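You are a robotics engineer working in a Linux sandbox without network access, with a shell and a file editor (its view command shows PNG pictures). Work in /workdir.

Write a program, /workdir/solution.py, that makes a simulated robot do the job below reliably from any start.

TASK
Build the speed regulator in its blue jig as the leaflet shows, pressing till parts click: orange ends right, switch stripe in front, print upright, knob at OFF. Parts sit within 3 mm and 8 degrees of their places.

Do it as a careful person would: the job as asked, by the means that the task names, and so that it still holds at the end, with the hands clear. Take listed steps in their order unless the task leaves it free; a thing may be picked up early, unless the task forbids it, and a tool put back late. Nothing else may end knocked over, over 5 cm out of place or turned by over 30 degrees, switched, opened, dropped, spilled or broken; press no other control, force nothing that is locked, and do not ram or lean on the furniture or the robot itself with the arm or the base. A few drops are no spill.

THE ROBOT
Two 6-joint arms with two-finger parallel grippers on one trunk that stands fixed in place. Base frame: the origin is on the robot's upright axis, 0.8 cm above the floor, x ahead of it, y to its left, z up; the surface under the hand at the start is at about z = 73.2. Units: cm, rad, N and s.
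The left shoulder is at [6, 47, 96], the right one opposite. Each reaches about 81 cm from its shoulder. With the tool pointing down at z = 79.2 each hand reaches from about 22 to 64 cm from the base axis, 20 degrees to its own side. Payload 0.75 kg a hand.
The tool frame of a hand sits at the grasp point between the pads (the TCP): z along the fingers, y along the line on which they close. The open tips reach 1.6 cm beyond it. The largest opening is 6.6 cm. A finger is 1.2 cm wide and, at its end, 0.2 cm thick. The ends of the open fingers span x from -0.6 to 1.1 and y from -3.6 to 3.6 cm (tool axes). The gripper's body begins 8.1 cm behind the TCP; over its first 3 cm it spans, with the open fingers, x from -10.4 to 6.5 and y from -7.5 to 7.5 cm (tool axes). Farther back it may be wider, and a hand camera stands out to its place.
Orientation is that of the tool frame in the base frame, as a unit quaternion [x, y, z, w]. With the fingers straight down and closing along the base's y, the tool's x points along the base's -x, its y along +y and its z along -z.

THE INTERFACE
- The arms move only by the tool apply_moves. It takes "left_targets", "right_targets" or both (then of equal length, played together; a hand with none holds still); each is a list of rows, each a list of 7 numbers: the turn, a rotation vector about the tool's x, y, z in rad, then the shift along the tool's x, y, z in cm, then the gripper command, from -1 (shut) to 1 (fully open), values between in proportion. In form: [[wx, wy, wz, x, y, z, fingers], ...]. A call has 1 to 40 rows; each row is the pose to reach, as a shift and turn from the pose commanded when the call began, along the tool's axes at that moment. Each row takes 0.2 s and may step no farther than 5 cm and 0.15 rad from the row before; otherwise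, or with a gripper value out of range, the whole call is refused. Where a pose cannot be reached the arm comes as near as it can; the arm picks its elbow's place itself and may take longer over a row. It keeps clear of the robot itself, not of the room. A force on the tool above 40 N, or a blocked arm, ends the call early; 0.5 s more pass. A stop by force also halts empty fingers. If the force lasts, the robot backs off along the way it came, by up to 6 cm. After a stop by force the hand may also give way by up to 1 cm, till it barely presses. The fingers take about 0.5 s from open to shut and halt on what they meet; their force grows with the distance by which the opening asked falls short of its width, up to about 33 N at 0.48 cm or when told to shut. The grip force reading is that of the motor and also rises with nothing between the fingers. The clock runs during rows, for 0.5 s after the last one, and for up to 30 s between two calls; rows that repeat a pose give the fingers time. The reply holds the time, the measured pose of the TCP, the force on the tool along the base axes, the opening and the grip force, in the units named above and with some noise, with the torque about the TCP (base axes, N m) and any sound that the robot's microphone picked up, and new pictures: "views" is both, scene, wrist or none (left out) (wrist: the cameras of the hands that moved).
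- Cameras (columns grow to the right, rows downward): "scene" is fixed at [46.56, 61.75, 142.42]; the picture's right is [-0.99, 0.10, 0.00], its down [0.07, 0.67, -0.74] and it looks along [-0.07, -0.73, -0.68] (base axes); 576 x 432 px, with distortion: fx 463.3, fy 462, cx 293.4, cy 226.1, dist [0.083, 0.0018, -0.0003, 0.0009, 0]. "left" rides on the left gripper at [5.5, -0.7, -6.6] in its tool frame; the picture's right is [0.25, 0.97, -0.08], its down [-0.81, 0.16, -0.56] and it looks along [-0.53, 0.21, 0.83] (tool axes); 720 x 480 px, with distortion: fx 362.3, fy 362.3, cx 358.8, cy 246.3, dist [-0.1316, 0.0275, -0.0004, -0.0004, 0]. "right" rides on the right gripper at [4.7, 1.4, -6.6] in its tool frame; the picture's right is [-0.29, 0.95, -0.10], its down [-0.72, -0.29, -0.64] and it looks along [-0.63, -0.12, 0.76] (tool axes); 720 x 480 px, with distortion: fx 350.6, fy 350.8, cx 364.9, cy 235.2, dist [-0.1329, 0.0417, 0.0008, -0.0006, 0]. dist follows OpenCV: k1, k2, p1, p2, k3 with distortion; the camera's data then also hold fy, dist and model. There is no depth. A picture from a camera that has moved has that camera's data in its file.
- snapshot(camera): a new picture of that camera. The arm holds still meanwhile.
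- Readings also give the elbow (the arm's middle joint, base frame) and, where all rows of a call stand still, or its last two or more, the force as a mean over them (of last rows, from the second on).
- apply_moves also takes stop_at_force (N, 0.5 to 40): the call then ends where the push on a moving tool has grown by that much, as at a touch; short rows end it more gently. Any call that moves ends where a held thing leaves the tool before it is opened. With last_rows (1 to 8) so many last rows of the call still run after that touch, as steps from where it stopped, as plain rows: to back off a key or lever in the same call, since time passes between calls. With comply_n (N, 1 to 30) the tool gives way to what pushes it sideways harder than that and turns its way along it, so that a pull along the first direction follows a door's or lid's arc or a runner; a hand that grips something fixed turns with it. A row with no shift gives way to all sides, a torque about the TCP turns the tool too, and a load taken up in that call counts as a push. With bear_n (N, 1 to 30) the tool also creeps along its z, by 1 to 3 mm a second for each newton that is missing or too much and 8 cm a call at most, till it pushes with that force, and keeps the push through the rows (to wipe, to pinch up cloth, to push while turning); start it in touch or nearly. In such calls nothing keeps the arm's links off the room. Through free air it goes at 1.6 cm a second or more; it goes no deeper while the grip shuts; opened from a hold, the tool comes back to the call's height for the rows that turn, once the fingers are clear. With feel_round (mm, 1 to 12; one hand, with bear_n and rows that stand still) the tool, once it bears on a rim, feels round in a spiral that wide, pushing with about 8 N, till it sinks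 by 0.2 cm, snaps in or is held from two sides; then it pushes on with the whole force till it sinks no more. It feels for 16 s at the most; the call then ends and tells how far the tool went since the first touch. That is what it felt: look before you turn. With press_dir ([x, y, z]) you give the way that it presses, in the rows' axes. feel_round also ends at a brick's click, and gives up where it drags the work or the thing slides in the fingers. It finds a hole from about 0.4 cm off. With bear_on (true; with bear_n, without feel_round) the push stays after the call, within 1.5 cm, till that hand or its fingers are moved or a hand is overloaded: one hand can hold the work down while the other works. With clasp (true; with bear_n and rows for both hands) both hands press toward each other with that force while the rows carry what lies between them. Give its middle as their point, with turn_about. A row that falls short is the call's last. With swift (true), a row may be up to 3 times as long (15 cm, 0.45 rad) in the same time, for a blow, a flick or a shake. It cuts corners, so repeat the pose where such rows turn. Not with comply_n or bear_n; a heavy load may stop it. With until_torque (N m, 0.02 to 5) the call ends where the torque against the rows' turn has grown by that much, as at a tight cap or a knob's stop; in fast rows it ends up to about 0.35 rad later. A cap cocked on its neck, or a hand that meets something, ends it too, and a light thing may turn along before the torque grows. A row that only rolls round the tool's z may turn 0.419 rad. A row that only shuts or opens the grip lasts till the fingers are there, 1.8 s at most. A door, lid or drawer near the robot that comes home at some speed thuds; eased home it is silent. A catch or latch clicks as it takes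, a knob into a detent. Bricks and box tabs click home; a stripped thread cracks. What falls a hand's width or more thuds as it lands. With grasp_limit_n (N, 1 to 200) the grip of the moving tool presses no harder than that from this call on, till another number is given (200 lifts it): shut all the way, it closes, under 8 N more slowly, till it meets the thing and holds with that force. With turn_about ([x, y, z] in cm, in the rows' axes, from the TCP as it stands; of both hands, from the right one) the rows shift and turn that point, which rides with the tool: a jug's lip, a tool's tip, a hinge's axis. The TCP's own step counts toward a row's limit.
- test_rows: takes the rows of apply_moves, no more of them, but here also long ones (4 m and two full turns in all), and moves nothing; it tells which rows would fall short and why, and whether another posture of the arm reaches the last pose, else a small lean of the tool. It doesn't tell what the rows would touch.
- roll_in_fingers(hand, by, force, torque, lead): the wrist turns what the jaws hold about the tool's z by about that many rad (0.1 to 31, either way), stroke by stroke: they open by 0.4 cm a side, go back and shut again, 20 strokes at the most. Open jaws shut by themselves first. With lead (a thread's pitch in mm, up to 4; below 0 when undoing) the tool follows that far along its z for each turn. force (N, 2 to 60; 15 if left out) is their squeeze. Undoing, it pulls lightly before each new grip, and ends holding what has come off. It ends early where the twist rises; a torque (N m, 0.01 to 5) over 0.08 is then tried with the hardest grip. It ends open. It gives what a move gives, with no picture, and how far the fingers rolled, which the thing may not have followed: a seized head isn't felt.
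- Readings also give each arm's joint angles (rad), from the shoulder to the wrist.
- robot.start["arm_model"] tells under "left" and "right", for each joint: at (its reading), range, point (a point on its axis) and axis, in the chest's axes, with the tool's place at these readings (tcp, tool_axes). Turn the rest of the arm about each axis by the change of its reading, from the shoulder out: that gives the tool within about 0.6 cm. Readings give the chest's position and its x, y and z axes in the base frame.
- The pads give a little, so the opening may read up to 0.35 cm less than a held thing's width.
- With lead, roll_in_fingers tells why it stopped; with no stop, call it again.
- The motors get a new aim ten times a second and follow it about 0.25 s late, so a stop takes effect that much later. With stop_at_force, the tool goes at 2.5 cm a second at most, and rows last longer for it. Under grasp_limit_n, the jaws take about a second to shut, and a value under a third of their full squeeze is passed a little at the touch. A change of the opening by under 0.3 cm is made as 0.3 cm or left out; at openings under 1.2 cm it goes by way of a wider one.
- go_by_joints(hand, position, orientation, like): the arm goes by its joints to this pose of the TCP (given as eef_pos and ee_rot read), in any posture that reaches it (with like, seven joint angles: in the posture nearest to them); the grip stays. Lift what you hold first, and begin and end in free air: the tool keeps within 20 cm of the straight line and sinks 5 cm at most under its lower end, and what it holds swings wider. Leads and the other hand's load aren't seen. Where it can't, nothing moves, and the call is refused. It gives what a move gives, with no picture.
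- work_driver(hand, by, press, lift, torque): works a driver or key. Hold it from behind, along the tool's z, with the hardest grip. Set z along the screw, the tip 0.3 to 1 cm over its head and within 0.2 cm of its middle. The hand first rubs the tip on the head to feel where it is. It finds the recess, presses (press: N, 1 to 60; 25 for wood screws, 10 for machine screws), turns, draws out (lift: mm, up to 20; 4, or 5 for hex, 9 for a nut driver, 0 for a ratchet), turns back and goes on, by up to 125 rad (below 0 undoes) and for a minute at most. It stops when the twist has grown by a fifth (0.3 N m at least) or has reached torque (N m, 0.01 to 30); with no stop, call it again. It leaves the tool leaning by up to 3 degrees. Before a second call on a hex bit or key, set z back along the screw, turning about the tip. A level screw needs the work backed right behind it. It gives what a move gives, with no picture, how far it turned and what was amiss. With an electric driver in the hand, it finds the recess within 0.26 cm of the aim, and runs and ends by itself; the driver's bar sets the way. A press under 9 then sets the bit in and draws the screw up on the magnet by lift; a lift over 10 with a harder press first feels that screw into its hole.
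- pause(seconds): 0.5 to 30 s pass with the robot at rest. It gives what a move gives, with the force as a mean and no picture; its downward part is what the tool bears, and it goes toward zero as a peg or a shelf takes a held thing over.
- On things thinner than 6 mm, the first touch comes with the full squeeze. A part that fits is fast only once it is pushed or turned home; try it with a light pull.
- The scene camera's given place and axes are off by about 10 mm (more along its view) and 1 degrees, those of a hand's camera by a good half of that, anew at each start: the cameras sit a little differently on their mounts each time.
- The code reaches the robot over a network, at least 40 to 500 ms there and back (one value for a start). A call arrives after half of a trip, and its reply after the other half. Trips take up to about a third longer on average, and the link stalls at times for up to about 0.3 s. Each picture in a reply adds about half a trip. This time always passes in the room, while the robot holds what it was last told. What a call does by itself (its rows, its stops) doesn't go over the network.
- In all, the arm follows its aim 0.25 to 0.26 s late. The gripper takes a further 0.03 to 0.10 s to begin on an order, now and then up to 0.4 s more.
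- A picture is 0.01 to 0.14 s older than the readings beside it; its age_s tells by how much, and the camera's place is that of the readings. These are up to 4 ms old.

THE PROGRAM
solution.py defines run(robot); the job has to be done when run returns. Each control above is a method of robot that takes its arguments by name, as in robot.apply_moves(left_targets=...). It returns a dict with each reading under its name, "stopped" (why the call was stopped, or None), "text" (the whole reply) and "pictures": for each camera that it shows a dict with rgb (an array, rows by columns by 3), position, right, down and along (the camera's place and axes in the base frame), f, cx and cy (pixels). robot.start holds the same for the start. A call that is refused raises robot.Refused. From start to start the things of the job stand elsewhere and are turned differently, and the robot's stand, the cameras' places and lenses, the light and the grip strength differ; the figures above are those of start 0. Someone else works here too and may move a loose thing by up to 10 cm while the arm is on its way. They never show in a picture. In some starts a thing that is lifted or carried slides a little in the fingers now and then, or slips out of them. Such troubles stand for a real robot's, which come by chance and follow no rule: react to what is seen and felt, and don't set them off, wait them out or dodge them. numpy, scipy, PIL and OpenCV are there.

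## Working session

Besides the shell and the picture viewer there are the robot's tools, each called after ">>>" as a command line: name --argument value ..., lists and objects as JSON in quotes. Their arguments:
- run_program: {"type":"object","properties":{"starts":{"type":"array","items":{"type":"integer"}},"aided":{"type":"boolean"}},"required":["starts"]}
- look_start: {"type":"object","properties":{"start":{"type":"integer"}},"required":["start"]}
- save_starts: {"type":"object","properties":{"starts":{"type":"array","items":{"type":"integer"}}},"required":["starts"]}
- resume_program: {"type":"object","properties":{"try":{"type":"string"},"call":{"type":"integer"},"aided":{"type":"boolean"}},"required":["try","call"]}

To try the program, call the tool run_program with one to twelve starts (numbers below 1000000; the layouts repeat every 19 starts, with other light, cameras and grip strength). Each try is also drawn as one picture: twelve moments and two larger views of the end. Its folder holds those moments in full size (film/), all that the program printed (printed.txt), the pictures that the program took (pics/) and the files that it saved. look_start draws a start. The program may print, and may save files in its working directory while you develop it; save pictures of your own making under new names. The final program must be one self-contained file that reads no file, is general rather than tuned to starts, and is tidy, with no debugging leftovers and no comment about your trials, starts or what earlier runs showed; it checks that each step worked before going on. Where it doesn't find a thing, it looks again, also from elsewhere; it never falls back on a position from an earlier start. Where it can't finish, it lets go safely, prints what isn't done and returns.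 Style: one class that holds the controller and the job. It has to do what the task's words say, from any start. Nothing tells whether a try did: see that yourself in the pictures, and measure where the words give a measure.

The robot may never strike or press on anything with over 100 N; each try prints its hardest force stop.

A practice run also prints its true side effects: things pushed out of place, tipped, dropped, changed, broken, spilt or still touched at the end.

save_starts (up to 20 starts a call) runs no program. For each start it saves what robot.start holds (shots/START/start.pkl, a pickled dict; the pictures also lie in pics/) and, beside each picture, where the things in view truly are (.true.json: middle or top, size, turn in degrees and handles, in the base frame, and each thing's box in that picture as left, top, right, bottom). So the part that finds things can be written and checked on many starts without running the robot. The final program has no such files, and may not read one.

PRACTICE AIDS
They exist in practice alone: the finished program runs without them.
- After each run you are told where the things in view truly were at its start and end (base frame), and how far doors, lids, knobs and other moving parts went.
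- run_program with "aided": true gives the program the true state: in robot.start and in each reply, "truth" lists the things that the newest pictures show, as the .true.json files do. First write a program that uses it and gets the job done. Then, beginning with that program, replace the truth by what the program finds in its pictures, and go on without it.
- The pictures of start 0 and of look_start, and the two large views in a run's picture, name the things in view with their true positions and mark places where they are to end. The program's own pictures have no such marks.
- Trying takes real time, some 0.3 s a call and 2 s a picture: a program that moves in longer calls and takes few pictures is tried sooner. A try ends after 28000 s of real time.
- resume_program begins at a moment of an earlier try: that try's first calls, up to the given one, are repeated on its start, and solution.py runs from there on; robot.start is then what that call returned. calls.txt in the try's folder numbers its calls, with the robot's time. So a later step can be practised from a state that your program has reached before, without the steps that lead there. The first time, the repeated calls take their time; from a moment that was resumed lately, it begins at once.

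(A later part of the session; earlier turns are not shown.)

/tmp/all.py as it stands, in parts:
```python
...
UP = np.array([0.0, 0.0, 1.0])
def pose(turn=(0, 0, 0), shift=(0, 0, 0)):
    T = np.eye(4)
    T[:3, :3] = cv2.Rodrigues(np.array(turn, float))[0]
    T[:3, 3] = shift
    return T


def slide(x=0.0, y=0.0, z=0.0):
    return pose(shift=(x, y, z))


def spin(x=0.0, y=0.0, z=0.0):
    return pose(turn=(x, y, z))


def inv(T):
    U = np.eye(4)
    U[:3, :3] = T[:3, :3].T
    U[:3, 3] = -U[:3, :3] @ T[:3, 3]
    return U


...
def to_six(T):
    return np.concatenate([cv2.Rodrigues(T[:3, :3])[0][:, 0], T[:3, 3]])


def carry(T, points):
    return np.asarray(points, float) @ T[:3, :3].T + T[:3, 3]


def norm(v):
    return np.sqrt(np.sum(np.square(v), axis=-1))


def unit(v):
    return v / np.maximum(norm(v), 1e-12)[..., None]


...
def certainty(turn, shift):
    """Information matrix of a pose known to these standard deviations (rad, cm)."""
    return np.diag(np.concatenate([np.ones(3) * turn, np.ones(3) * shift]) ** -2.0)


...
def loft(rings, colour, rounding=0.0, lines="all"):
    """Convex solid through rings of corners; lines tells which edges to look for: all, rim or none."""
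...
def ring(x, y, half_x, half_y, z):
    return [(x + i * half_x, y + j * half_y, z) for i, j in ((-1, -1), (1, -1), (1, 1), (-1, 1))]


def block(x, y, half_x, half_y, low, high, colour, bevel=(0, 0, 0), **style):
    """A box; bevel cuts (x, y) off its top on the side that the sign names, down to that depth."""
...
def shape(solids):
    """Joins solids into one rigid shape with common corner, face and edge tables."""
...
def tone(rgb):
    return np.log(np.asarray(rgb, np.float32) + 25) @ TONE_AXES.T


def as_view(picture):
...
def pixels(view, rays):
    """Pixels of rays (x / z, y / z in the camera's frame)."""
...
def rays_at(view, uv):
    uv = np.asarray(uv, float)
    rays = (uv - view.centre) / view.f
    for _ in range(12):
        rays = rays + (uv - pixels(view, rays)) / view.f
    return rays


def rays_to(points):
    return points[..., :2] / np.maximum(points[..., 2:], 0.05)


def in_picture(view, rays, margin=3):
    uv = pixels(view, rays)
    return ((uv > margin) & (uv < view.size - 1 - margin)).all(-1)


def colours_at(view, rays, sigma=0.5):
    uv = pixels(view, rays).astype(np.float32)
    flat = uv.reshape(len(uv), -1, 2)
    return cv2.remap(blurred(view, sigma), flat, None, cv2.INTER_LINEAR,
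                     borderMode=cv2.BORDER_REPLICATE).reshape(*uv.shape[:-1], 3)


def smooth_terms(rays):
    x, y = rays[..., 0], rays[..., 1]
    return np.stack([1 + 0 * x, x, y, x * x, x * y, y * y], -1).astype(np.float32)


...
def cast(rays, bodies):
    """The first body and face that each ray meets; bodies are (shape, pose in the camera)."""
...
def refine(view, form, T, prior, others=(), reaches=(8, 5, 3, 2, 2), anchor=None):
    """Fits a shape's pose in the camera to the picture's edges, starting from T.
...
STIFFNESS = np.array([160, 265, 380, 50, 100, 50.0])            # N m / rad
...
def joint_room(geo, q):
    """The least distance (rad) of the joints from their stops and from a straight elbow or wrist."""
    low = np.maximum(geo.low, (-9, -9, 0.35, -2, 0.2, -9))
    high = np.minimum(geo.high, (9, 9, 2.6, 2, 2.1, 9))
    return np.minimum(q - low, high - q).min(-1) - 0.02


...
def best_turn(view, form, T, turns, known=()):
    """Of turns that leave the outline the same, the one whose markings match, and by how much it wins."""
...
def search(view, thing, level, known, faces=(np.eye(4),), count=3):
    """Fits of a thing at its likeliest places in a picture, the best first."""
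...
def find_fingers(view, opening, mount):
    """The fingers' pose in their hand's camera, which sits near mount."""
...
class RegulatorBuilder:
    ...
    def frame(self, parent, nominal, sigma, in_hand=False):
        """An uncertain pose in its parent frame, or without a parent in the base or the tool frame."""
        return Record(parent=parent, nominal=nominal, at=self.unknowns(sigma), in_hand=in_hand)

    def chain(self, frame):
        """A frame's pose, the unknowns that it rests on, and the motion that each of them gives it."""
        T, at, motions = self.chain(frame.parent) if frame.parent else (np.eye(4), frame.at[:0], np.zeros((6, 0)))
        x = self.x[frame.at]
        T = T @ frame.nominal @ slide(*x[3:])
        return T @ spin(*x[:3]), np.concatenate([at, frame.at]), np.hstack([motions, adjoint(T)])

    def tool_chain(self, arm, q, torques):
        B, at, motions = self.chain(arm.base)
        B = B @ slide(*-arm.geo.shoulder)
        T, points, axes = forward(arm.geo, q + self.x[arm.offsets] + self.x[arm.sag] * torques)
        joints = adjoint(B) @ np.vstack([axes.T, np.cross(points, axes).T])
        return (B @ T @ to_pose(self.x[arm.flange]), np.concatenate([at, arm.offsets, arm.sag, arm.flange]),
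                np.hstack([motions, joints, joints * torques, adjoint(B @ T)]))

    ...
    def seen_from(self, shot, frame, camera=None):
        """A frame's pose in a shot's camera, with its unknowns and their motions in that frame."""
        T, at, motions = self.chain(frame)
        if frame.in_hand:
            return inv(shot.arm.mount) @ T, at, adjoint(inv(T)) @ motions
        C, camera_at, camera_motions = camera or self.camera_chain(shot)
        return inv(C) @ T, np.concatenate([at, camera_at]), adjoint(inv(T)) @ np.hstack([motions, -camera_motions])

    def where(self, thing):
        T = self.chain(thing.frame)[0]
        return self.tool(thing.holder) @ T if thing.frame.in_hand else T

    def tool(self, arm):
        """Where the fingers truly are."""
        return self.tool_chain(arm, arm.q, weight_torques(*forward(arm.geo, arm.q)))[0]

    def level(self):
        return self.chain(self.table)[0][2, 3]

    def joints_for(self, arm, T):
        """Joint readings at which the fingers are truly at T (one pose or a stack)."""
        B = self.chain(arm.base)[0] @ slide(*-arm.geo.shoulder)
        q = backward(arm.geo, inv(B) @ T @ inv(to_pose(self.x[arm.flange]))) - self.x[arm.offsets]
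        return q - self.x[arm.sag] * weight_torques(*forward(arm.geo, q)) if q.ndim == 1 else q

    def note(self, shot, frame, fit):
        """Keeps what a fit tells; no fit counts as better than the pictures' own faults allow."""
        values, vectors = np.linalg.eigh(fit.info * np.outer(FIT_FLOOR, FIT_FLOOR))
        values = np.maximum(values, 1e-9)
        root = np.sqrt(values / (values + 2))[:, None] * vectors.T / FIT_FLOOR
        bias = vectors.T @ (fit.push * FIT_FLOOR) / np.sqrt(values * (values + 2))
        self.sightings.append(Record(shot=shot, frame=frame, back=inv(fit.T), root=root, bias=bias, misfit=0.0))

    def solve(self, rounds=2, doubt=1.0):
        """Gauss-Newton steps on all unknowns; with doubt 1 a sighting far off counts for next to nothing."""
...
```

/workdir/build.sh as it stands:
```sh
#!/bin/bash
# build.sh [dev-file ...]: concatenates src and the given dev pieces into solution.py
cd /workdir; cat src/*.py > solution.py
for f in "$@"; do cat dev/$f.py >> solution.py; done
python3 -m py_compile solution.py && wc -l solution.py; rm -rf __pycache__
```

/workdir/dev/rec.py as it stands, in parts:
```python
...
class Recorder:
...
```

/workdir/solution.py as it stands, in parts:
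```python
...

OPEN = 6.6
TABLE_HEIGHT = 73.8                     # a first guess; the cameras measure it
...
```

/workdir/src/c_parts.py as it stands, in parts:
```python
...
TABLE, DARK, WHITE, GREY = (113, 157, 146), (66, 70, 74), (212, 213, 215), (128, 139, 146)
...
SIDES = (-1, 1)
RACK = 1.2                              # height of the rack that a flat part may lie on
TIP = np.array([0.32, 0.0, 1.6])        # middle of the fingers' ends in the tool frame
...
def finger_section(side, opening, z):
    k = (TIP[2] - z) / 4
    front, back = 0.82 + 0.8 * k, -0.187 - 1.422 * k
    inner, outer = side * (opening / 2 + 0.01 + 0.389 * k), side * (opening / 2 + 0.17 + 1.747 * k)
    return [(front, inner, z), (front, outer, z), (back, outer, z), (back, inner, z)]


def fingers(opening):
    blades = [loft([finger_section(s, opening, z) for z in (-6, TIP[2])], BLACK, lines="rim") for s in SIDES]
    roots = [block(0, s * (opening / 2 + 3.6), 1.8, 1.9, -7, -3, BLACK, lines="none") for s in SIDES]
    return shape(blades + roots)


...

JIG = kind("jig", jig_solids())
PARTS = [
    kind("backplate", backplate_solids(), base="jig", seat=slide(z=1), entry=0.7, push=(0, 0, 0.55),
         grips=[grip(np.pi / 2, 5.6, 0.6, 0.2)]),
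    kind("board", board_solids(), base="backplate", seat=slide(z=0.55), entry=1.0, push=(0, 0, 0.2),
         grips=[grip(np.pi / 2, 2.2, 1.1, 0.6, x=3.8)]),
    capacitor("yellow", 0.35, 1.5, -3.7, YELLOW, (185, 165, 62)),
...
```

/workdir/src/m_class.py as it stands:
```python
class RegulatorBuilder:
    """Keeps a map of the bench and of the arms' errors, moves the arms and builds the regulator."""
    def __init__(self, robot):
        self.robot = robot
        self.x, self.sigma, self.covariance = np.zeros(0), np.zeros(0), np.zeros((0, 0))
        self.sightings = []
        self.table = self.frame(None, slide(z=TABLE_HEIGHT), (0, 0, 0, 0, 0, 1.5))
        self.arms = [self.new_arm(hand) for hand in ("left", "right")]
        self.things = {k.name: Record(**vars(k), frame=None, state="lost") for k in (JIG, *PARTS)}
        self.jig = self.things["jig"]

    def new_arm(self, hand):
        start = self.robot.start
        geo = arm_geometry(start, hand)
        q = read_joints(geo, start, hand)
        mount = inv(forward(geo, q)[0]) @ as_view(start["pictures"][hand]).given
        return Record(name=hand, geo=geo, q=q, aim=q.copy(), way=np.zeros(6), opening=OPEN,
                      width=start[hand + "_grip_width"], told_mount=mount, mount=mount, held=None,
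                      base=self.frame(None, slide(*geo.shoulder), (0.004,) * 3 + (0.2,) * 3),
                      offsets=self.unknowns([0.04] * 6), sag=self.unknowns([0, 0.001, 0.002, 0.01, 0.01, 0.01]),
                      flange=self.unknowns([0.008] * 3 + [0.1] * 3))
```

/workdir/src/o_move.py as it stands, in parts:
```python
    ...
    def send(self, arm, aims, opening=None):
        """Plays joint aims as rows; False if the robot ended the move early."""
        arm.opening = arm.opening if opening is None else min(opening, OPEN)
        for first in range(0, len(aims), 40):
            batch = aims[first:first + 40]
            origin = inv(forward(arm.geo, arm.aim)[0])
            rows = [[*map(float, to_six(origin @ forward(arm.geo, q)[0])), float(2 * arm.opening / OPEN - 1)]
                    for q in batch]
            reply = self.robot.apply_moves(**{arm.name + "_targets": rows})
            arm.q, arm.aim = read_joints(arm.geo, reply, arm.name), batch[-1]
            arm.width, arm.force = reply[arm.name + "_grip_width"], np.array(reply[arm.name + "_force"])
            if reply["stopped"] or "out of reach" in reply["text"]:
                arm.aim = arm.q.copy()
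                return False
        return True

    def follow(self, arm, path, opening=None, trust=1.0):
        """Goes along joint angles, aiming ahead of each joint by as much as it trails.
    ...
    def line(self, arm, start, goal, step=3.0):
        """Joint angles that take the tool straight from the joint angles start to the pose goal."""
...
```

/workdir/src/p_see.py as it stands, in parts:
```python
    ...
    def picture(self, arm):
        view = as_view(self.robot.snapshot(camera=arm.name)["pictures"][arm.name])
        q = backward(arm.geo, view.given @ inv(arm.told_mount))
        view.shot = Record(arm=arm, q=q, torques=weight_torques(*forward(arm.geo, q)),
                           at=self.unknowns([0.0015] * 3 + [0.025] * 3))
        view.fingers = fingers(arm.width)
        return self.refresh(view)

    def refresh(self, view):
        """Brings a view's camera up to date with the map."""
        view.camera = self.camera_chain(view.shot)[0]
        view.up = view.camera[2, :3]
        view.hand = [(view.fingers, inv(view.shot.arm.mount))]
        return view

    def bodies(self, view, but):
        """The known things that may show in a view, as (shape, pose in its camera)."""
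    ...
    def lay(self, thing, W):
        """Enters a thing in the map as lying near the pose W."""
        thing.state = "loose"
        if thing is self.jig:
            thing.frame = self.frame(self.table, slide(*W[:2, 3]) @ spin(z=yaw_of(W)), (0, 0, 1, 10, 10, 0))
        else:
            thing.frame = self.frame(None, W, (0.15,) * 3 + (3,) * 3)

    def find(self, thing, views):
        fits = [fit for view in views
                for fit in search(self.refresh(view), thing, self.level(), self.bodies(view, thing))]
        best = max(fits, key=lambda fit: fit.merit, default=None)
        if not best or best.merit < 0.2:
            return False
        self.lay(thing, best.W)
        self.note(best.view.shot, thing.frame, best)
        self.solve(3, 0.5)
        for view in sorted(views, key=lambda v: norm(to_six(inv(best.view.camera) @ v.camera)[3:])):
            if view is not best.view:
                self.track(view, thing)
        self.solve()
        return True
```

View /tmp/m.png

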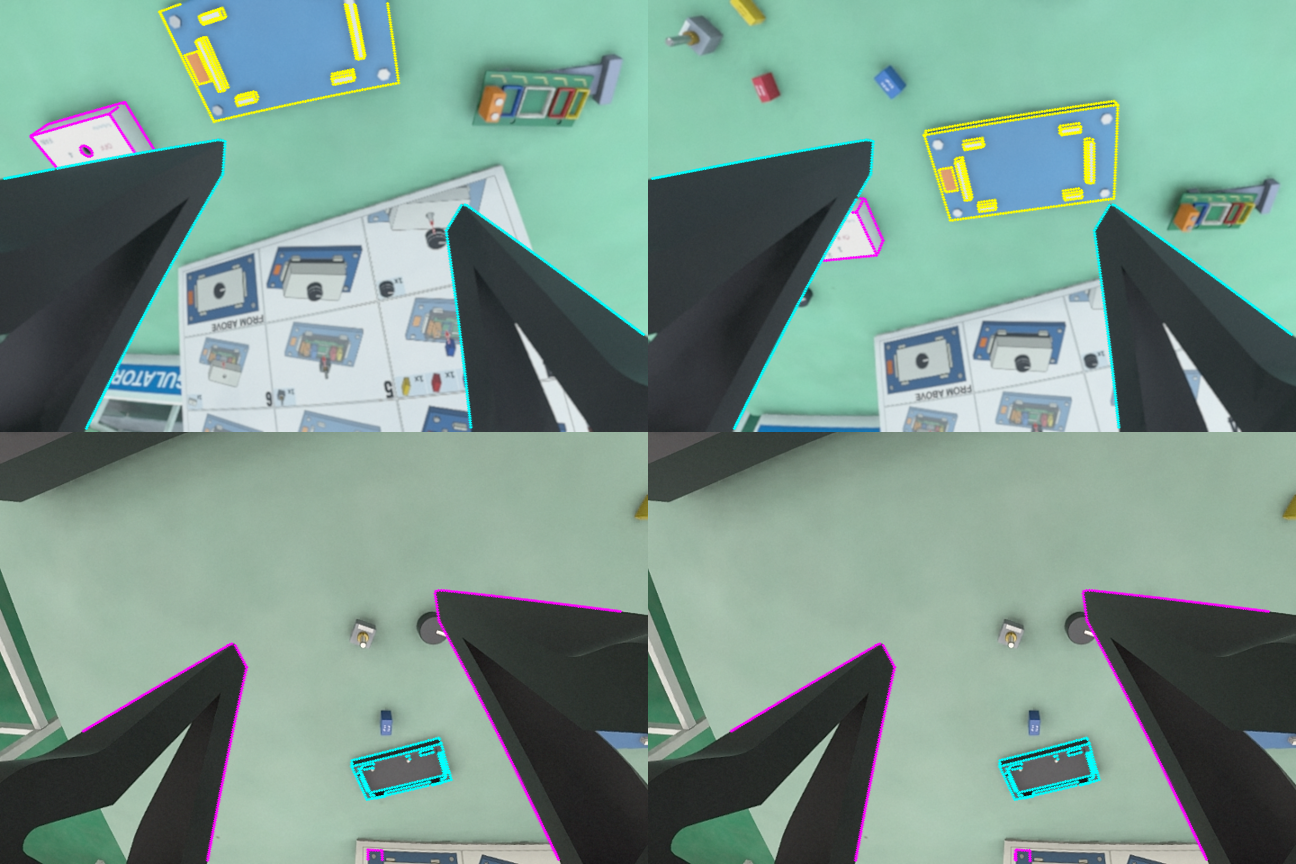

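```bash
cd /workdir && python3 - <<'EOF'
s=open('src/c_parts.py').read()
s=s.replace('''JIG = kind("jig"''','''# The leaflet leans back from its foot line, which is its x axis.
LEAFLET = shape([loft([ring(0, 9.7, 21, 9.7, 0), ring(0, 13.6, 21, 0.3, 26.5)], WHITE, lines="rim")])
RACK = shape([block(0, 0, 7.5, 1.3, -1.2, -0.1, GREY)])
JIG = kind("jig"''')
s=s.replace("RACK = 1.2                              # height of the rack that a flat part may lie on","RACK_HEIGHT = 1.2                       # a flat part may lie on a rack")
open('src/c_parts.py','w').write(s)
s=open('src/f_find.py').read()
s=s.replace("(0, RACK)","(0, RACK_HEIGHT)")
s=s.replace("and hand (the bodies that ride in front of it)","and blinds (the bodies that only hide others)").replace("view.hand","view.blinds").replace("whether the hand leaves them free","whether the blinds leave them free")
s+='''def paper_map(view):
    """The picture at a quarter of its size: 1 where it shows paper, -1 where it shows the bare table."""
    rays = rays_at(view, np.stack(np.meshgrid(*(np.arange(0, n, 4) for n in view.size)), -1))
    seen = tone(colours_at(view, rays, 2.0)) - smooth_terms(rays) @ view.ground
    paper = (seen[..., 0] > -0.25) & (np.abs(seen[..., 1] - 0.27) < 0.17) & (np.abs(seen[..., 2] - 0.1) < 0.22)
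    return np.float32(paper) - (norm(seen * (1, 2, 2)) < 0.17)


def leaflet_scores(view, places, level):
    """How well a picture bears out the leaflet at each (x, y, heading): paper on it, table next to it."""
    on = [(x, 0.5 * z, z) for x in np.linspace(-20.3, 20.3, 15) for z in (0.5, 2, 5, 10)]
    off = [(x, y, 0) for x in np.linspace(-20, 20, 15) for y in (-0.6, -2)]
    off += [(x, 0.5 * z, z) for x in (-24, -21.8, 21.8, 24) for z in (0.5, 2, 5)]
    x, y, z = np.array(on + off).T
    cos, sin = np.cos(places[:, 2:]), np.sin(places[:, 2:])
    points = np.stack([places[:, :1] + cos * x - sin * y, places[:, 1:2] + sin * x + cos * y, level + z + 0 * cos], -1)
    uv = np.float32(pixels(view, rays_to(carry(inv(view.camera), points))) / 4)
    return cv2.remap(view.paper, uv, None, cv2.INTER_LINEAR) @ np.repeat([1, -0.7], [len(on), len(off)])


def find_leaflet(views, level, near, reach):
    """The leaflet's x, y and heading within reach of near, and its score."""
    ticks = np.array(list(itertools.product(np.linspace(-1, 1, 17), repeat=3)))
    for share in (1, 0.15):
        places = near + ticks * reach * share
        scores = sum(leaflet_scores(view, places, level) for view in views) - norm(ticks)
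        near = places[scores.argmax()]
    return near, scores.max()


'''
open('src/f_find.py','w').write(s)
EOF
cat > src/g_plan.py <<'EOF'
# ---------------------------------------------------------------- holds and clearances

def hand_points(opening, camera):
    """Points on the hand in the tool frame, and the room that each needs."""
    points = []
    for side, z in itertools.product(SIDES, (1.6, 1.25, 0.9, 0.5, 0, -0.6, -1.3, -2.1, -3)):
        a, b, c, d = np.array(finger_section(side, opening, z))
        points += [*np.linspace(a, d, 4), *np.linspace(b, c, 4)]
    bulk = [(x, side * (opening / 2 + y), -3.5) for x in (-1.8, 0, 1.8) for side in SIDES for y in (2.5, 4)]
    bulk += itertools.product(np.linspace(-10.4, 6.5, 8), np.linspace(-7.5, 7.5, 7), [-8.1])
    bulk += itertools.product((-11, 0, 7), (-7.5, 0, 7.5), [-14])
    bulk += [camera + step for step in itertools.product((-1, 1.5), (-1.5, 1.5), (-2, 0.5))]
    return np.array(points + bulk), np.repeat([0.0, 0.7], [len(points), len(bulk)])


def distances(points, obstacles, level):
    """How far points are from the table and from obstacles (shape, pose), up to 3 cm."""
    gap = np.minimum(points[..., 2] - level, 3.0)
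    for form, W in obstacles:
        local = carry(inv(W), points)
        near = ((local > form.corners.min(0) - 3) & (local < form.corners.max(0) + 3)).all(-1)
        beyond = np.float32(local[near]) @ np.float32(form.planes[:, :3].T) - np.float32(form.planes[:, 3])
        gap[near] = np.minimum(gap[near], np.maximum.reduceat(beyond, form.face_at[:-1], axis=1).min(1))
    return gap


def carry_all(poses, points):
    return np.swapaxes(poses[..., :3, :3] @ points.T + poses[..., :3, 3:], -1, -2)


def holds(part, W):
    """The ways to take a part that lies at W, each with the tool's pose in the part's frame."""
    found, upright = [], W[2, 2] > 0.8
    for hold, side in itertools.product(part.grips, SIDES):
        across, middle = side * W[:3, :3] @ hold.axis, carry(W, hold.middle)
        if abs(across[2]) > 0.35:
            continue
        down = unit(across * across[2] - UP)
        depth = hold.middle[2] - hold.floor if upright else middle[2] - carry(W, part.form.corners)[:, 2].min() - 0.15
        for lean in np.radians(np.arange(-60, 61, 5)):
            along = pose(across * lean)[:3, :3] @ down
            tip = middle + 0.4 * (along - np.cos(lean) * down) + down * min(0.5, depth - 0.5 * abs(np.sin(lean)))
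            T = np.eye(4)
            T[:3, :3] = np.column_stack([np.cross(across, along), across, along])
            T[:3, 3] = tip - T[:3, :3] @ TIP
            found.append(Record(T=inv(W) @ T, width=hold.width))
    return found


def levelled(W):
    """W without the slight tilt that only comes from measuring."""
    axis = W[:3, np.abs(W[2, :3]).argmax()]
    turn = np.cross(axis * np.sign(axis[2]), UP)
    return slide(*W[:3, 3]) @ pose(turn * (norm(turn) < 0.06)) @ slide(*-W[:3, 3]) @ W


EOF
cat > src/l_consts.py <<'EOF'
# ---------------------------------------------------------------- the controller and the job

OPEN = 6.6
TABLE_HEIGHT = 73.8                     # a first guess; the cameras measure it
FIT_FLOOR = np.array([0.002] * 3 + [0.012] * 3)
PRESS_REACH = np.array([0, 0.07, 0, 0, 0, 0])       # how far a full press aims beyond the joints' angles
# Things in the order in which they are looked for, with the least merit of a find.
LEAST_MERIT = {"jig": 0.3, "cover": 0.38, "backplate": 0.33, "board": 0.18, "red capacitor": 0.42,
               "yellow capacitor": 0.42, "blue capacitor": 0.42, "knob": 0.3, "switch": 0.18}
FIELD = np.array(list(itertools.product(np.arange(27, 73, 2), np.arange(-48, 49, 2), [1.0])))


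EOF
python3 - <<'EOF'
s=open('/workdir/src/m_class.py').read()
s=s.replace('''        self.jig = self.things["jig"]
''','''        self.jig = self.things["jig"]
        self.leaflet, self.racks, self.clicks = None, [], 0
''').replace("held=None,","held=None, parked=False,")
open('/workdir/src/m_class.py','w').write(s)
s=open('/workdir/src/o_move.py').read()
s=s.replace('''            if reply["stopped"] or''','''            self.clicks += "click" in reply["text"]
            if reply["stopped"] or''')
s+='''    def obstacles(self, but=None):
        things = [(t.form, self.where(t)) for t in self.things.values() if t is not but and t.frame]
        return things + self.racks + self.leaflets()

    def leaflets(self):
        if self.leaflet is None:
            return []
        x, y, heading = self.leaflet
        return [(LEAFLET, slide(x, y, self.level()) @ spin(z=heading))]

    def clearance(self, arm, poses, opening, but=None, load=None):
        """For each tool pose, the room that is left round the hand and the load's points."""
        points, room = hand_points(opening, arm.mount[:3, 3])
        if load is not None:
            points, room = np.vstack([points, load]), np.append(room, np.zeros(len(load)))
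        return (distances(carry_all(poses, points), self.obstacles(but), self.level()) - room).min(-1)

    def load_points(self, arm):
        """Points over the box of what the hand holds, in the tool frame."""
        if not arm.held:
            return np.zeros((0, 3))
        low, high = arm.held.form.corners.min(0), arm.held.form.corners.max(0)
        ticks = [np.linspace(a, b, int(b - a) + 2) for a, b in zip(low, high)]
        return carry(self.chain(arm.held.frame)[0], list(itertools.product(*ticks)))

    def travel(self, arm, goal, opening=None):
        """Goes up, over whatever is in the way and down to goal, with the other hand out of the way."""
        for other in self.arms:
            if other is not arm:
                self.park(other)
        arm.parked = False
        return self.cross(arm, goal, opening)

    def cross(self, arm, goal, opening):
        here, load = self.tool(arm), self.load_points(arm)
        lowest = [carry(T, [TIP, *load])[:, 2].min() - self.level() for T in (here, goal)]
        routes = []
        for inward, height in itertools.product((0, 6, 12), (5, 6.5, 8, 11, 15)):
            up, over = (slide(z=max(height - low, 0)) @ T for low, T in zip(lowest, (here, goal)))
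            stops = [slide(x=-inward) @ T for T in (up, over) if inward and T[0, 3] > 45] + [over]
            rise = self.line(arm, arm.q, up, 1.5)
            across = rise[-1:]
            for T in stops:
                across += self.line(arm, across[-1], T, 2.5)
            dense = np.linspace(across[:-1], across[1:], 3, endpoint=False).reshape(-1, 6)
            poses = np.array([self.tool_chain(arm, q, 0)[0] for q in dense])
            room = self.clearance(arm, poses, arm.width if arm.held else OPEN, arm.held, load).min()
            routes.append((room, rise + across + self.line(arm, across[-1], goal, 1.5)))
            if room > 1.4:
                break
        return self.follow(arm, max(routes, key=lambda route: route[0])[1], opening)

    def station(self, arm, x, y, height, lean=0.0, heading=0.0):
        """A tool pose over the arm's own side of the bench."""
        side = np.sign(arm.geo.shoulder[1])
        return slide(x, side * y, self.level() + height) @ spin(z=side * heading) @ spin(y=np.pi - lean)

    def park(self, arm):
        if not arm.parked:
            arm.parked = self.cross(arm, self.station(arm, 30, 42, 24), OPEN)

    def descend(self, arm, goal, point, tolerance, opening=None):
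        """Comes down to goal, every joint from one side, till the tool's point is within tolerance sideways."""
        end, top = self.joints_for(arm, goal), self.joints_for(arm, slide(z=1.2) @ goal)
        top = end - np.sign(end - top) * np.maximum(np.abs(end - top), 0.004)
        for attempt in range(8):
            if not self.follow(arm, [top, top, *np.linspace(top, end, 5)], opening, 0.6 if attempt else 1.0):
                return False
            miss = carry(self.tool(arm), point) - carry(goal, point)
            if norm(miss * (1, 1, 0.25)) < tolerance * (1 + attempt / 5):
                break
        return True

    def nudge(self, arm, shift, step=0.25):
        """Carries the aim on by a short shift (base axes); against a stop the arm presses only lightly."""
        change = self.joints_for(arm, slide(*shift) @ self.tool(arm)) - arm.q
        count = int(norm(np.array(shift)) / step) + 1
        return self.send(arm, [arm.aim + change * min(k / count, 1) for k in range(1, count + 2)])

    def grip(self, arm, opening):
        return self.send(arm, [arm.aim] * 4, opening)

    def lead_for(self, arm, point, force):
        """How far beyond the joints their aims must lie for the tool's point to press with a force (base axes)."""
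        T, _, motions = self.tool_chain(arm, arm.q, 0)
        joints = motions[:, 6:12].T
        return (np.cross(joints[:, :3], carry(T, point)) + joints[:, 3:]) @ force / 100 / STIFFNESS

'''
open('/workdir/src/o_move.py','w').write(s)
s=open('/workdir/src/p_see.py').read()
s=s.replace("view.hand = [(view.fingers, inv(view.shot.arm.mount))]","view.blinds = [(view.fingers, inv(view.shot.arm.mount))]\n        view.blinds += [(form, inv(view.camera) @ W) for form, W in self.leaflets()]").replace("view.hand","view.blinds")
s=s.replace("view.fingers = fingers(arm.width)\n","view.fingers, view.paper = fingers(arm.width), paper_map(view)\n")
a=s.index("    def find(self")
s=s[:a]+'''    def find(self, thing, views):
        """Looks for a thing all over these views and enters it in the map."""
        fits = [fit for view in views
                for fit in search(self.refresh(view), thing, self.level(), self.bodies(view, thing))]
        best = max(fits, key=lambda fit: fit.merit, default=None)
        if not best or best.merit < LEAST_MERIT[thing.name]:
            return False
        self.lay(thing, best.W)
        self.note(best.view.shot, thing.frame, best)
        self.solve(3, 0.5)
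        self.read_markings(best.view, thing, best.T)
        for view in sorted(views, key=lambda v: norm(v.camera[:3, 3] - best.view.camera[:3, 3]))[1:]:
            self.track(view, thing)
        self.solve()
        return True

    def read_markings(self, view, thing, T):
        """Turns a thing in the map the way that its markings show; False if they don't tell."""
        if thing.either_way or thing.name == "board":
            return True
        turns = [spin(z=2 * np.pi * k / thing.turns) for k in range(thing.turns)]
        turn, margin = best_turn(view, thing.form, T, turns, self.bodies(view, thing))
        if margin > 0.2 and turn is not turns[0]:
            fit = refine(view, thing.form, T @ turn, certainty(0.05, 0.3), view.blinds, (3, 2, 2))
            self.lay(thing, self.where(thing) @ turn)
            self.note(view.shot, thing.frame, fit)
            self.solve()
        thing.margin = margin
        return margin > 0.2

    def sweep(self, arms, interest):
        """Takes a picture from where most of the interest (one weight for each place of FIELD) is in sight."""
        choices = []
        for arm in arms:
            lens = as_view(self.robot.start["pictures"][arm.name])
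            blinds = [(fingers(OPEN - 0.6), inv(arm.mount) @ slide(z=0.4))]
            stations = itertools.product((30, 38, 46, 54), (6, 16, 26, 36), [23], (-0.15, 0.1), (-0.5, 0, 0.5))
            poses = np.array([self.station(arm, *station) for station in stations])
            free = (joint_room(arm.geo, self.joints_for(arm, poses)) > 0.05) & (self.clearance(arm, poses, OPEN) > 2)
            here = self.tool(arm)
            for T in poses[free]:
                points = carry(inv(T @ arm.mount), FIELD + self.level() * UP)
                rays = rays_to(points)
                sight = in_picture(lens, rays, 25) & (norm(rays) < 1.5) & (cast(rays, blinds)[0] < 0)
                sight = sight * np.clip((56 - norm(points)) / 20, 0, 0.85)
                choices.append((interest @ sight * (1 - norm(T[:3, 3] - here[:3, 3]) / 200), arm, T, sight))
        _, arm, T, sight = max(choices, key=lambda choice: choice[0])
        interest *= 1 - sight
        self.travel(arm, T, OPEN)
        return self.picture(arm)

    def survey(self):
        """Looks over the bench with both hands: for the fingers, the leaflet, the jig and the parts."""
        views = []
        for arm in self.arms:
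            outward = FIELD[:, 1] * np.sign(arm.geo.shoulder[1])
            interest = np.interp(outward, (-20, -5, 35, 48), (0, 1, 1, 0.2))
            own = [self.sweep([arm], interest) for _ in range(5)]
            arm.mount = inv(max((find_fingers(v, arm.width, arm.told_mount) for v in own), key=lambda f: f.score).T)
            views += own
        self.leaflet = find_leaflet([self.refresh(v) for v in views], self.level(), (70, 0, -np.pi / 2), (16, 40, 0.7))[0]
        for name in LEAST_MERIT:
            self.find(self.things[name], views)
        self.leaflet = find_leaflet([self.refresh(v) for v in views], self.level(), self.leaflet, (6, 10, 0.2))[0]
        for part in self.things["backplate"], self.things["board"]:
            if part.frame and self.where(part)[2, 3] > self.level() + RACK_HEIGHT / 2:
                self.racks.append((RACK, self.where(part)))

    def hunt(self, thing):
        """Looks for a lost thing, first round the place where it was last, then all over the bench."""
        interest = 0.02 + np.exp(-np.square(norm(FIELD[:, :2] - thing.last_seen) / 11))
        for _ in range(16):
            if self.find(thing, [self.sweep(self.arms, interest)]):
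                return
        raise RuntimeError(f"the {thing.name} is nowhere to be seen")

    def lose(self, thing):
        thing.last_seen = self.where(thing)[:2, 3]
        thing.frame, thing.state = None, "lost"

    def look(self, arm, things):
        """Measures these things in a new picture; tells for the last of them what track does."""
        view = self.picture(arm)
        found = [self.track(view, thing) for thing in things]
        self.solve()
        return view, found[-1]

'''
open('/workdir/src/p_see.py','w').write(s)
s=open('/workdir/src/m_class.py').read()
s=s.replace('frame=None, state="lost")','frame=None, state="lost", last_seen=(45, 0))\n                      ')
open('/workdir/src/m_class.py','w').write(s)
EOF
cat > src/q_plan.py <<'EOF'
    # ------------------------------------------------------------ choosing hand, hold and way

    def strain(self, arm, poses, beyond=0.0):
        """How awkward tool poses are for an arm; infinite where it can't take them and rise from them."""
        q = self.joints_for(arm, poses)
        room = np.minimum(joint_room(arm.geo, q + beyond), joint_room(arm.geo, self.joints_for(arm, slide(z=7) @ poses)))
        lean = np.arccos(np.clip(-poses[..., 2, 2], -1, 1))
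        cost = (lean / 0.45) ** 2 + 0.01 / (np.abs(room) + 0.01) + 0.1 * np.abs(q[..., 5]) + 0.2 * q[..., 3] ** 2
        return np.where(room > 0, cost, np.inf)

    def effort(self, arm, part, W, options, gaps, beyond=0.0):
        """The strain of each hold on a part at W, raised where the fingers, parted by gaps, are cramped."""
        poses = W @ np.array([hold.T for hold in options])
        widths = np.array([hold.width for hold in options])
        cost = self.strain(arm, poses, beyond)
        for width in set(widths[cost < np.inf]):
            some = (widths == width) & (cost < np.inf)
            room = np.min([self.clearance(arm, poses[some], min(width + gap, OPEN), part) for gap in gaps], 0)
            cost[some] += np.where(room > 0.02, 0.1 / np.clip(room, 0.02, 0.5), np.inf)
        return cost

    def seats(self, part):
        """A part's poses, when fitted, in the frame of the thing that it goes on."""
        return [part.seat, part.seat @ spin(z=np.pi)] if part.either_way else [part.seat]

    def free_places(self, part):
        """Places on the bare table where a part can be put down and taken again."""
        places = np.array(list(itertools.product(np.arange(27 + part.radius, 56, 2.5), np.arange(-30, 31, 2.5),
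                                                 [self.level()])))
        around = np.array([(r * np.cos(a), r * np.sin(a), 0.3) for a in np.arange(0, 6.2, 0.4)
                           for r in (part.radius / 2, part.radius + 1)])
        room = distances(places[:, None] + around, self.obstacles(part), -np.inf).min(1)
        return places[room > 1], 0.5 / room[room > 1]

    def plan(self, part):
        """The best next move of a loose part: straight to its seat, or to a place for a new hold."""
        W, base = levelled(self.where(part)), self.where(self.things[part.base])
        first, later = holds(part, W), holds(part, np.eye(4))
        places, cramp = self.free_places(part)
        headings = np.arange(12) * np.pi / 6
        stops = np.array([slide(*place) @ spin(z=heading) for place in places for heading in headings])
        onward, plans, taking = np.full(len(stops), 30.0), [], {}
        for arm in self.arms:
            taking[arm.name] = self.effort(arm, part, W, first, (0, TAKING_GAP))
            for seat in self.seats(part):
                cost = 0.6 * taking[arm.name] + self.effort(arm, part, base @ seat, first, (0, LEAVING_GAP), PRESS_REACH)
                plans.append(Record(cost=cost.min(), arm=arm, hold=first[cost.argmin()], seat=seat, stop=None))
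                fitting = self.effort(arm, part, base @ seat, later, (0, LEAVING_GAP), PRESS_REACH)
                for k in np.argsort(fitting)[:6]:
                    onward = np.minimum(onward, fitting[k] + 0.6 * self.strain(arm, stops @ later[k].T))
        for arm in self.arms:
            for k in np.argsort(taking[arm.name])[:min(np.isfinite(taking[arm.name]).sum(), 60)]:
                cost = (0.6 * (taking[arm.name][k] + self.strain(arm, stops @ first[k].T))
                        + onward + np.repeat(cramp, len(headings)) + 1.5)
                plans.append(Record(cost=cost.min(), arm=arm, hold=first[k], seat=None, stop=stops[cost.argmin()]))
        for plan in sorted(plans, key=lambda plan: plan.cost):
            if plan.cost < np.inf and (plan.stop is None
                                       or self.effort(plan.arm, part, plan.stop, [plan.hold], [TAKING_GAP]) < np.inf):
                return plan
        raise RuntimeError(f"no hand can get at the {part.name}")

EOF
cat > src/r_job.py <<'EOF'
    # ------------------------------------------------------------ the job

    def inspect(self, arm, part):
        """Measures a loose part from above it; True if it lies as the map had it."""
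        before = self.where(part)
        view, found = self.look(arm, [self.jig, part])
        if not found:
            self.lose(part)
            self.find(part, [view])
            return False
        self.read_markings(view, part, part.fit.T)
        change = to_six(inv(before) @ self.where(part))
        return norm(change[:3]) < 0.15 and norm(change[3:]) < 1

    def take(self, part, plan):
        """Picks a part up; False if it is not where it was or does not come along."""
        arm, hold = plan.arm, plan.hold

        def above(rise):
            return slide(z=rise) @ levelled(self.where(part)) @ hold.T

        if not (self.travel(arm, above(7), OPEN) and self.inspect(arm, part)):
            return False
        self.follow(arm, self.line(arm, arm.q, above(2.3), 1.0), hold.width + TAKING_GAP + 1)
        if not self.inspect(arm, part):
            return False
        self.grip(arm, hold.width + TAKING_GAP)
        self.descend(arm, above(0.4), TIP, 0.08)
        self.nudge(arm, (0, 0, carry(above(0), TIP)[2] - carry(self.tool(arm), TIP)[2]))
        lies = inv(self.tool(arm)) @ levelled(self.where(part))
        self.grip(arm, 0)
        if not -0.5 < arm.width - hold.width < 0.2:
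            self.grip(arm, hold.width + TAKING_GAP)
            return False
        held = inv(hold.T)
        held[[0, 2], 3] = lies[[0, 2], 3]
        self.hold_at(arm, part, held)
        self.follow(arm, self.line(arm, arm.q, slide(z=1.5) @ self.tool(arm), 0.5))
        return self.holding(arm, hold)

    def hold_at(self, arm, part, T):
        part.frame = self.frame(None, T, (0.05,) * 3 + (0.15,) * 3, in_hand=True)
        part.state, part.holder, arm.held = "held", arm, part

    def holding(self, arm, hold):
        """Whether the part is still between the fingers; if not, it counts as lost."""
        if arm.held and arm.width < hold.width - 0.5:
            self.lose(arm.held)
            arm.held = None
        return bool(arm.held)

    def look_at_load(self, arm, things):
        """Measures anew how the part sits in the fingers, and the things that it goes to."""
        part = arm.held
        self.hold_at(arm, part, self.chain(part.frame)[0])
        return self.look(arm, [*things, part])[1]

    def bring(self, part, plan, target, entry, tolerance, things):
        """Brings the held part to just above where it meets its target (a function that gives the pose)."""
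        arm = plan.arm

        def above(rise):
            return slide(z=entry + rise) @ target() @ inv(self.chain(part.frame)[0])

        self.travel(arm, above(1.8))
        for attempt in range(5):
            if not self.holding(arm, plan.hold):
                return False
            seen = self.look_at_load(arm, things)
            miss = to_six(inv(target()) @ self.where(part))
            if attempt and norm(miss[3:5]) < tolerance * (1 + attempt / 3) and norm(miss[:3]) < 0.04:
                break
            self.descend(arm, above(0.3), self.chain(part.frame)[0][:3, 3], tolerance)
        return self.holding(arm, plan.hold)

    def let_go(self, arm, opening):
        """Opens the fingers and draws them up off the part, which is then taken to lie where it was held."""
        part, W = arm.held, self.where(arm.held)
        self.grip(arm, opening)
        arm.held = None
        part.frame, part.state = self.frame(None, W, (0.04,) * 3 + (0.15,) * 3), "loose"
        self.follow(arm, self.line(arm, arm.q, slide(z=part.height + 1) @ self.tool(arm), 0.7))

    def put_down(self, part, plan):
        arm = plan.arm
        if self.bring(part, plan, lambda: plan.stop, 0.1, 0.4, []):
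            self.nudge(arm, (0, 0, self.level() - self.where(part)[2, 3] - 0.1))
            self.let_go(arm, plan.hold.width + TAKING_GAP)

    def fit(self, part, plan):
        arm, base = plan.arm, self.things[part.base]

        def target():
            return self.where(base) @ plan.seat

        def height():
            return self.where(part)[2, 3] - target()[2, 3]

        if not self.bring(part, plan, target, part.entry, 0.04, [self.jig, base][:1 + (base is not self.jig)]):
            return
        self.nudge(arm, (0, 0, -height() - 0.2))
        clicks, rest = self.clicks, arm.aim
        lead = self.lead_for(arm, TIP, -UP)
        for force in (4, 8, 12, 16, 20, 24, 28):
            if self.clicks > clicks:
                break
            self.send(arm, [*np.linspace(arm.aim, rest + force * lead, 4), rest + force * lead])
        self.send(arm, list(np.linspace(arm.aim, rest, 5)))
        self.let_go(arm, plan.hold.width + LEAVING_GAP)
        self.follow(arm, self.line(arm, arm.q, slide(z=2) @ self.tool(arm)), OPEN)
        self.look(arm, [self.jig, part])
        part.state = "fitted"

    def build(self):
        self.survey()
        for kind in PARTS:
            part = self.things[kind.name]
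            for _ in range(8):
                if part.state == "fitted":
                    break
                if part.state == "lost":
                    self.hunt(part)
                plan = self.plan(part)
                if self.take(part, plan):
                    (self.fit if plan.stop is None else self.put_down)(part, plan)
        for arm in self.arms:
            self.park(arm)


EOF
cat > src/z_run.py <<'EOF'
def run(robot):
    RegulatorBuilder(robot).build()
EOF
sed -i 's/^OPEN = 6.6/OPEN = 6.6\nTAKING_GAP, LEAVING_GAP = 1.4, 0.9      # how much wider than a part the fingers open on the table and at a seat/' src/l_consts.py
cat > dev/dbg.py <<'EOF'
# ---- dev: tracing
def _f(v,n=2): return '['+' '.join('%.*f'%(n,x) for x in np.ravel(v))+']'
def _six(T): s=to_six(T); return _f(np.degrees(s[:3]),1)+_f(s[3:])
class Traced(RegulatorBuilder):
    out=None; cur=None; hook=None
    def say(s,*a):
        if s.out is None: s.out=open('trace.txt','w')
        print(s.robot.n,*a,file=s.out,flush=True)
    def send(s,arm,aims,opening=None):
        ok=super().send(arm,aims,opening); rep=s.robot.last
        extra={k:v for k,v in rep.items() if k not in s.robot.start and 'mean' not in k and k not in('stopped','text','truth','stops so far')}
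        if extra or rep['stopped']: s.say('   !!',rep['stopped'],extra)
        import sys; who=sys._getframe(1).f_code.co_name
        if who not in('follow',):
            p=arm.held or s.cur; rel=''
            if p and s.things[p.base].frame:
                S=s.where(s.things[p.base])@p.seat
                if arm.held:
                    T=inv(S)@s.where(p)
                    if p.either_way and T[0,0]<0: T=T@spin(z=np.pi)
                    if norm(T[:2,3])<3: rel=_six(T)
                elif norm(carry(inv(S)@s.tool(arm),TIP)[:2])<6: rel='tip'+_f(carry(inv(S)@s.tool(arm),TIP))
            s.say('   ',who,rel,'F',_f(arm.force,0),'w',arm.width)
        return ok
    def track(s,view,thing):
        thing.fit=None; T0=s.seen_from(view.shot,thing.frame)[0]; r=super().track(view,thing); f=thing.fit
        if f and s.cur: s.say('  track',thing.name[:6],r,'%.2f %.2f %.2f'%(f.score,f.agreement,f.shown),_six(inv(T0)@f.T))
        if s.hook: s.hook(view,thing,T0,r)
        return r
    def read_markings(s,view,thing,T):
        fr=thing.frame; thing.margin=None; r=super().read_markings(view,thing,T)
        if thing.margin is not None and (thing.margin<.5 or fr is not thing.frame): s.say('  marks',thing.name,'%.2f'%thing.margin,'turned' if fr is not thing.frame else '')
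        return r
    def find(s,thing,views,*a,**k):
        r=super().find(thing,views,*a,**k); s.say(' find',thing.name,r,(_six(slide(z=-s.level())@s.where(thing)),sum(x.frame is thing.frame for x in s.sightings)) if r else ''); return r
    def survey(s):
        super().survey(); s.say('survey level %.2f'%s.level(),'leaflet',_f(s.leaflet),*[_f(s.x[a.offsets]*1e3,0) for a in s.arms])
    def plan(s,part):
        s.cur=part; t=_tm.time(); p=super().plan(part); W=s.where(part); a=p.hold.T
        s.say('PLAN',part.name,_six(slide(z=-s.level())@W),p.arm.name,'cost %.1f w %.1f lean %.0f'%(p.cost,p.hold.width,np.degrees(np.arcsin((W@a)[2,0]))),'seat' if p.stop is None else 'stop '+_six(p.stop),'%.1fs'%(_tm.time()-t)); return p
    def descend(s,arm,goal,point,*a,**k):
        n=s.robot.n; r=super().descend(arm,goal,point,*a,**k); s.say('  descend x%d'%(s.robot.n-n),_f(carry(s.tool(arm),point)-carry(goal,point))); return r
    def report(s):
        for t in s.things.values():
            if t.frame and t is not s.jig and s.things[t.base].frame: s.say('END',t.name,t.state,_six(inv(s.where(s.things[t.base])@t.seat)@s.where(t)))
def run(robot):
    t=_tm.time(); b=Traced(Recorder(robot))
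    try: b.build()
    finally: b.report(); print('real %.0f cpu %.0f clicks %d'%(_tm.time()-t,_tm.process_time(),b.clicks))
EOF
./build.sh rec dbg
```

```text
1528 solution.py
```

>>> run_program --starts '[103]' --aided true

```text
start 103: the program crashed; ended at 44 s after 22 calls; force stops 0; side effects: none; picture: runs/016_start103/film.png
truly, at the start (base frame, cm): regulator backplate middle [65.4, 14.5, 76.6], turned -105.0 degrees; circuit board middle [47.7, 19.3, 75.4], turned -121.0 degrees; yellow capacitor middle [37.4, -3.9, 75.3], turned -141.0 degrees; red capacitor middle [52.9, -31.2, 75.4], turned -96.0 degrees; blue capacitor middle [51.2, -38.1, 75.5], turned 96.0 degrees; rotary switch middle [38.1, -21.7, 76.5], turned -86.0 degrees; regulator cover middle [54.7, -23.6, 75.7], turned -105.0 degrees; regulator knob middle [41.9, -12.5, 75.4], turned -92.0 degrees
truly, at the end (base frame, cm): regulator backplate middle [65.4, 14.5, 76.6], turned -105.0 degrees; circuit board middle [47.7, 19.3, 75.4], turned -121.0 degrees; yellow capacitor middle [37.4, -3.9, 75.3], turned -141.0 degrees; red capacitor middle [52.9, -31.2, 75.4], turned -96.0 degrees; blue capacitor middle [51.2, -38.1, 75.5], turned 96.0 degrees; rotary switch middle [38.1, -21.7, 76.5], turned -86.0 degrees; regulator cover middle [54.7, -23.6, 75.7], turned -105.0 degrees; regulator knob middle [41.9, -12.5, 75.4], turned -92.0 degrees; regulator leaflet middle [80.6, -21.4, 87.8], turned -85.0 degrees
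real 45 cpu 19 clicks 0
Traceback (most recent call last):
  File "solution.py", line 1527, in run
    try: b.build()
         ~~~~~~~^^
  File "solution.py", line 1456, in build
    plan = self.plan(part)
  File "solution.py", line 1518, in plan
    s.cur=part; t=_tm.time(); p=super().plan(part); W=s.where(part); a=p.hold.T
                                ~~~~~~~~~~~~^^^^^^
  File "solution.py", line 1332, in plan
    raise RuntimeError(f"no hand can get at the {part.name}")
RuntimeError: no hand can get at the backplate
```

```bash
cd /workdir; cat runs/016_start103/trace.txt | head -150
```

```text
1    !! None {"right joints allow a turn about the tool's z of": [2.793, -3.142]}
2    !! None {"left joints allow a turn about the tool's z of": [3.84, -2.094]}
4    !! None {"left joints allow a turn about the tool's z of": [3.316, -2.618]}
6    !! None {"left joints allow a turn about the tool's z of": [4.014, -1.92]}
8    !! None {"left joints allow a turn about the tool's z of": [3.316, -2.618]}
10    !! None {"left joints allow a turn about the tool's z of": [3.491, -2.443]}
12    !! None {"left joints allow a turn about the tool's z of": [3.142, -2.793]}
13    !! None {"right joints allow a turn about the tool's z of": [2.793, -3.316]}
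15    !! None {"right joints allow a turn about the tool's z of": [2.269, -3.665]}
17    !! None {"right joints allow a turn about the tool's z of": [1.92, -4.014]}
19    !! None {"right joints allow a turn about the tool's z of": [2.094, -3.84]}
21    !! None {"right joints allow a turn about the tool's z of": [2.618, -3.316]}
22  find jig True ('[0.0 -0.0 -97.9][54.33 -4.31 0.00]', 9)
22  find cover True ('[0.2 -0.2 -103.8][54.90 -22.95 0.02]', 5)
22  find backplate True ('[-0.3 0.2 -104.2][65.40 15.33 1.15]', 8)
22  find board True ('[1.3 0.1 -120.1][47.61 19.90 0.10]', 4)
22  find red capacitor True ('[-2.0 0.3 83.9][53.35 -30.59 -0.04]', 3)
22  find yellow capacitor True ('[0.0 -0.5 38.7][37.50 -3.49 0.06]', 5)
22  find blue capacitor True ('[-1.6 1.0 96.5][51.77 -37.67 -0.12]', 2)
22   marks knob 0.82 turned
22  find knob True ('[-0.6 4.2 -88.3][42.09 -11.93 -0.10]', 4)
22  find switch False 
22 survey level 74.41 leaflet [70.91 -21.38 -1.47] [-13 10 -7 -1 33 -94] [5 5 -1 14 -33 18]
22 END backplate loose [-0.4 -0.1 -6.2][-20.98 8.11 0.16]
22 END board loose [0.9 1.1 -15.9][-0.10 -18.37 -1.72]
22 END yellow capacitor loose [-0.8 0.2 158.7][28.99 2.99 0.16]
22 END red capacitor loose [2.8 1.0 -156.0][43.12 30.31 0.09]
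22 END blue capacitor loose [3.1 0.0 -143.3][45.52 32.47 0.15]
22 END cover loose [0.6 -0.1 0.2][39.69 -0.70 -2.23]
```

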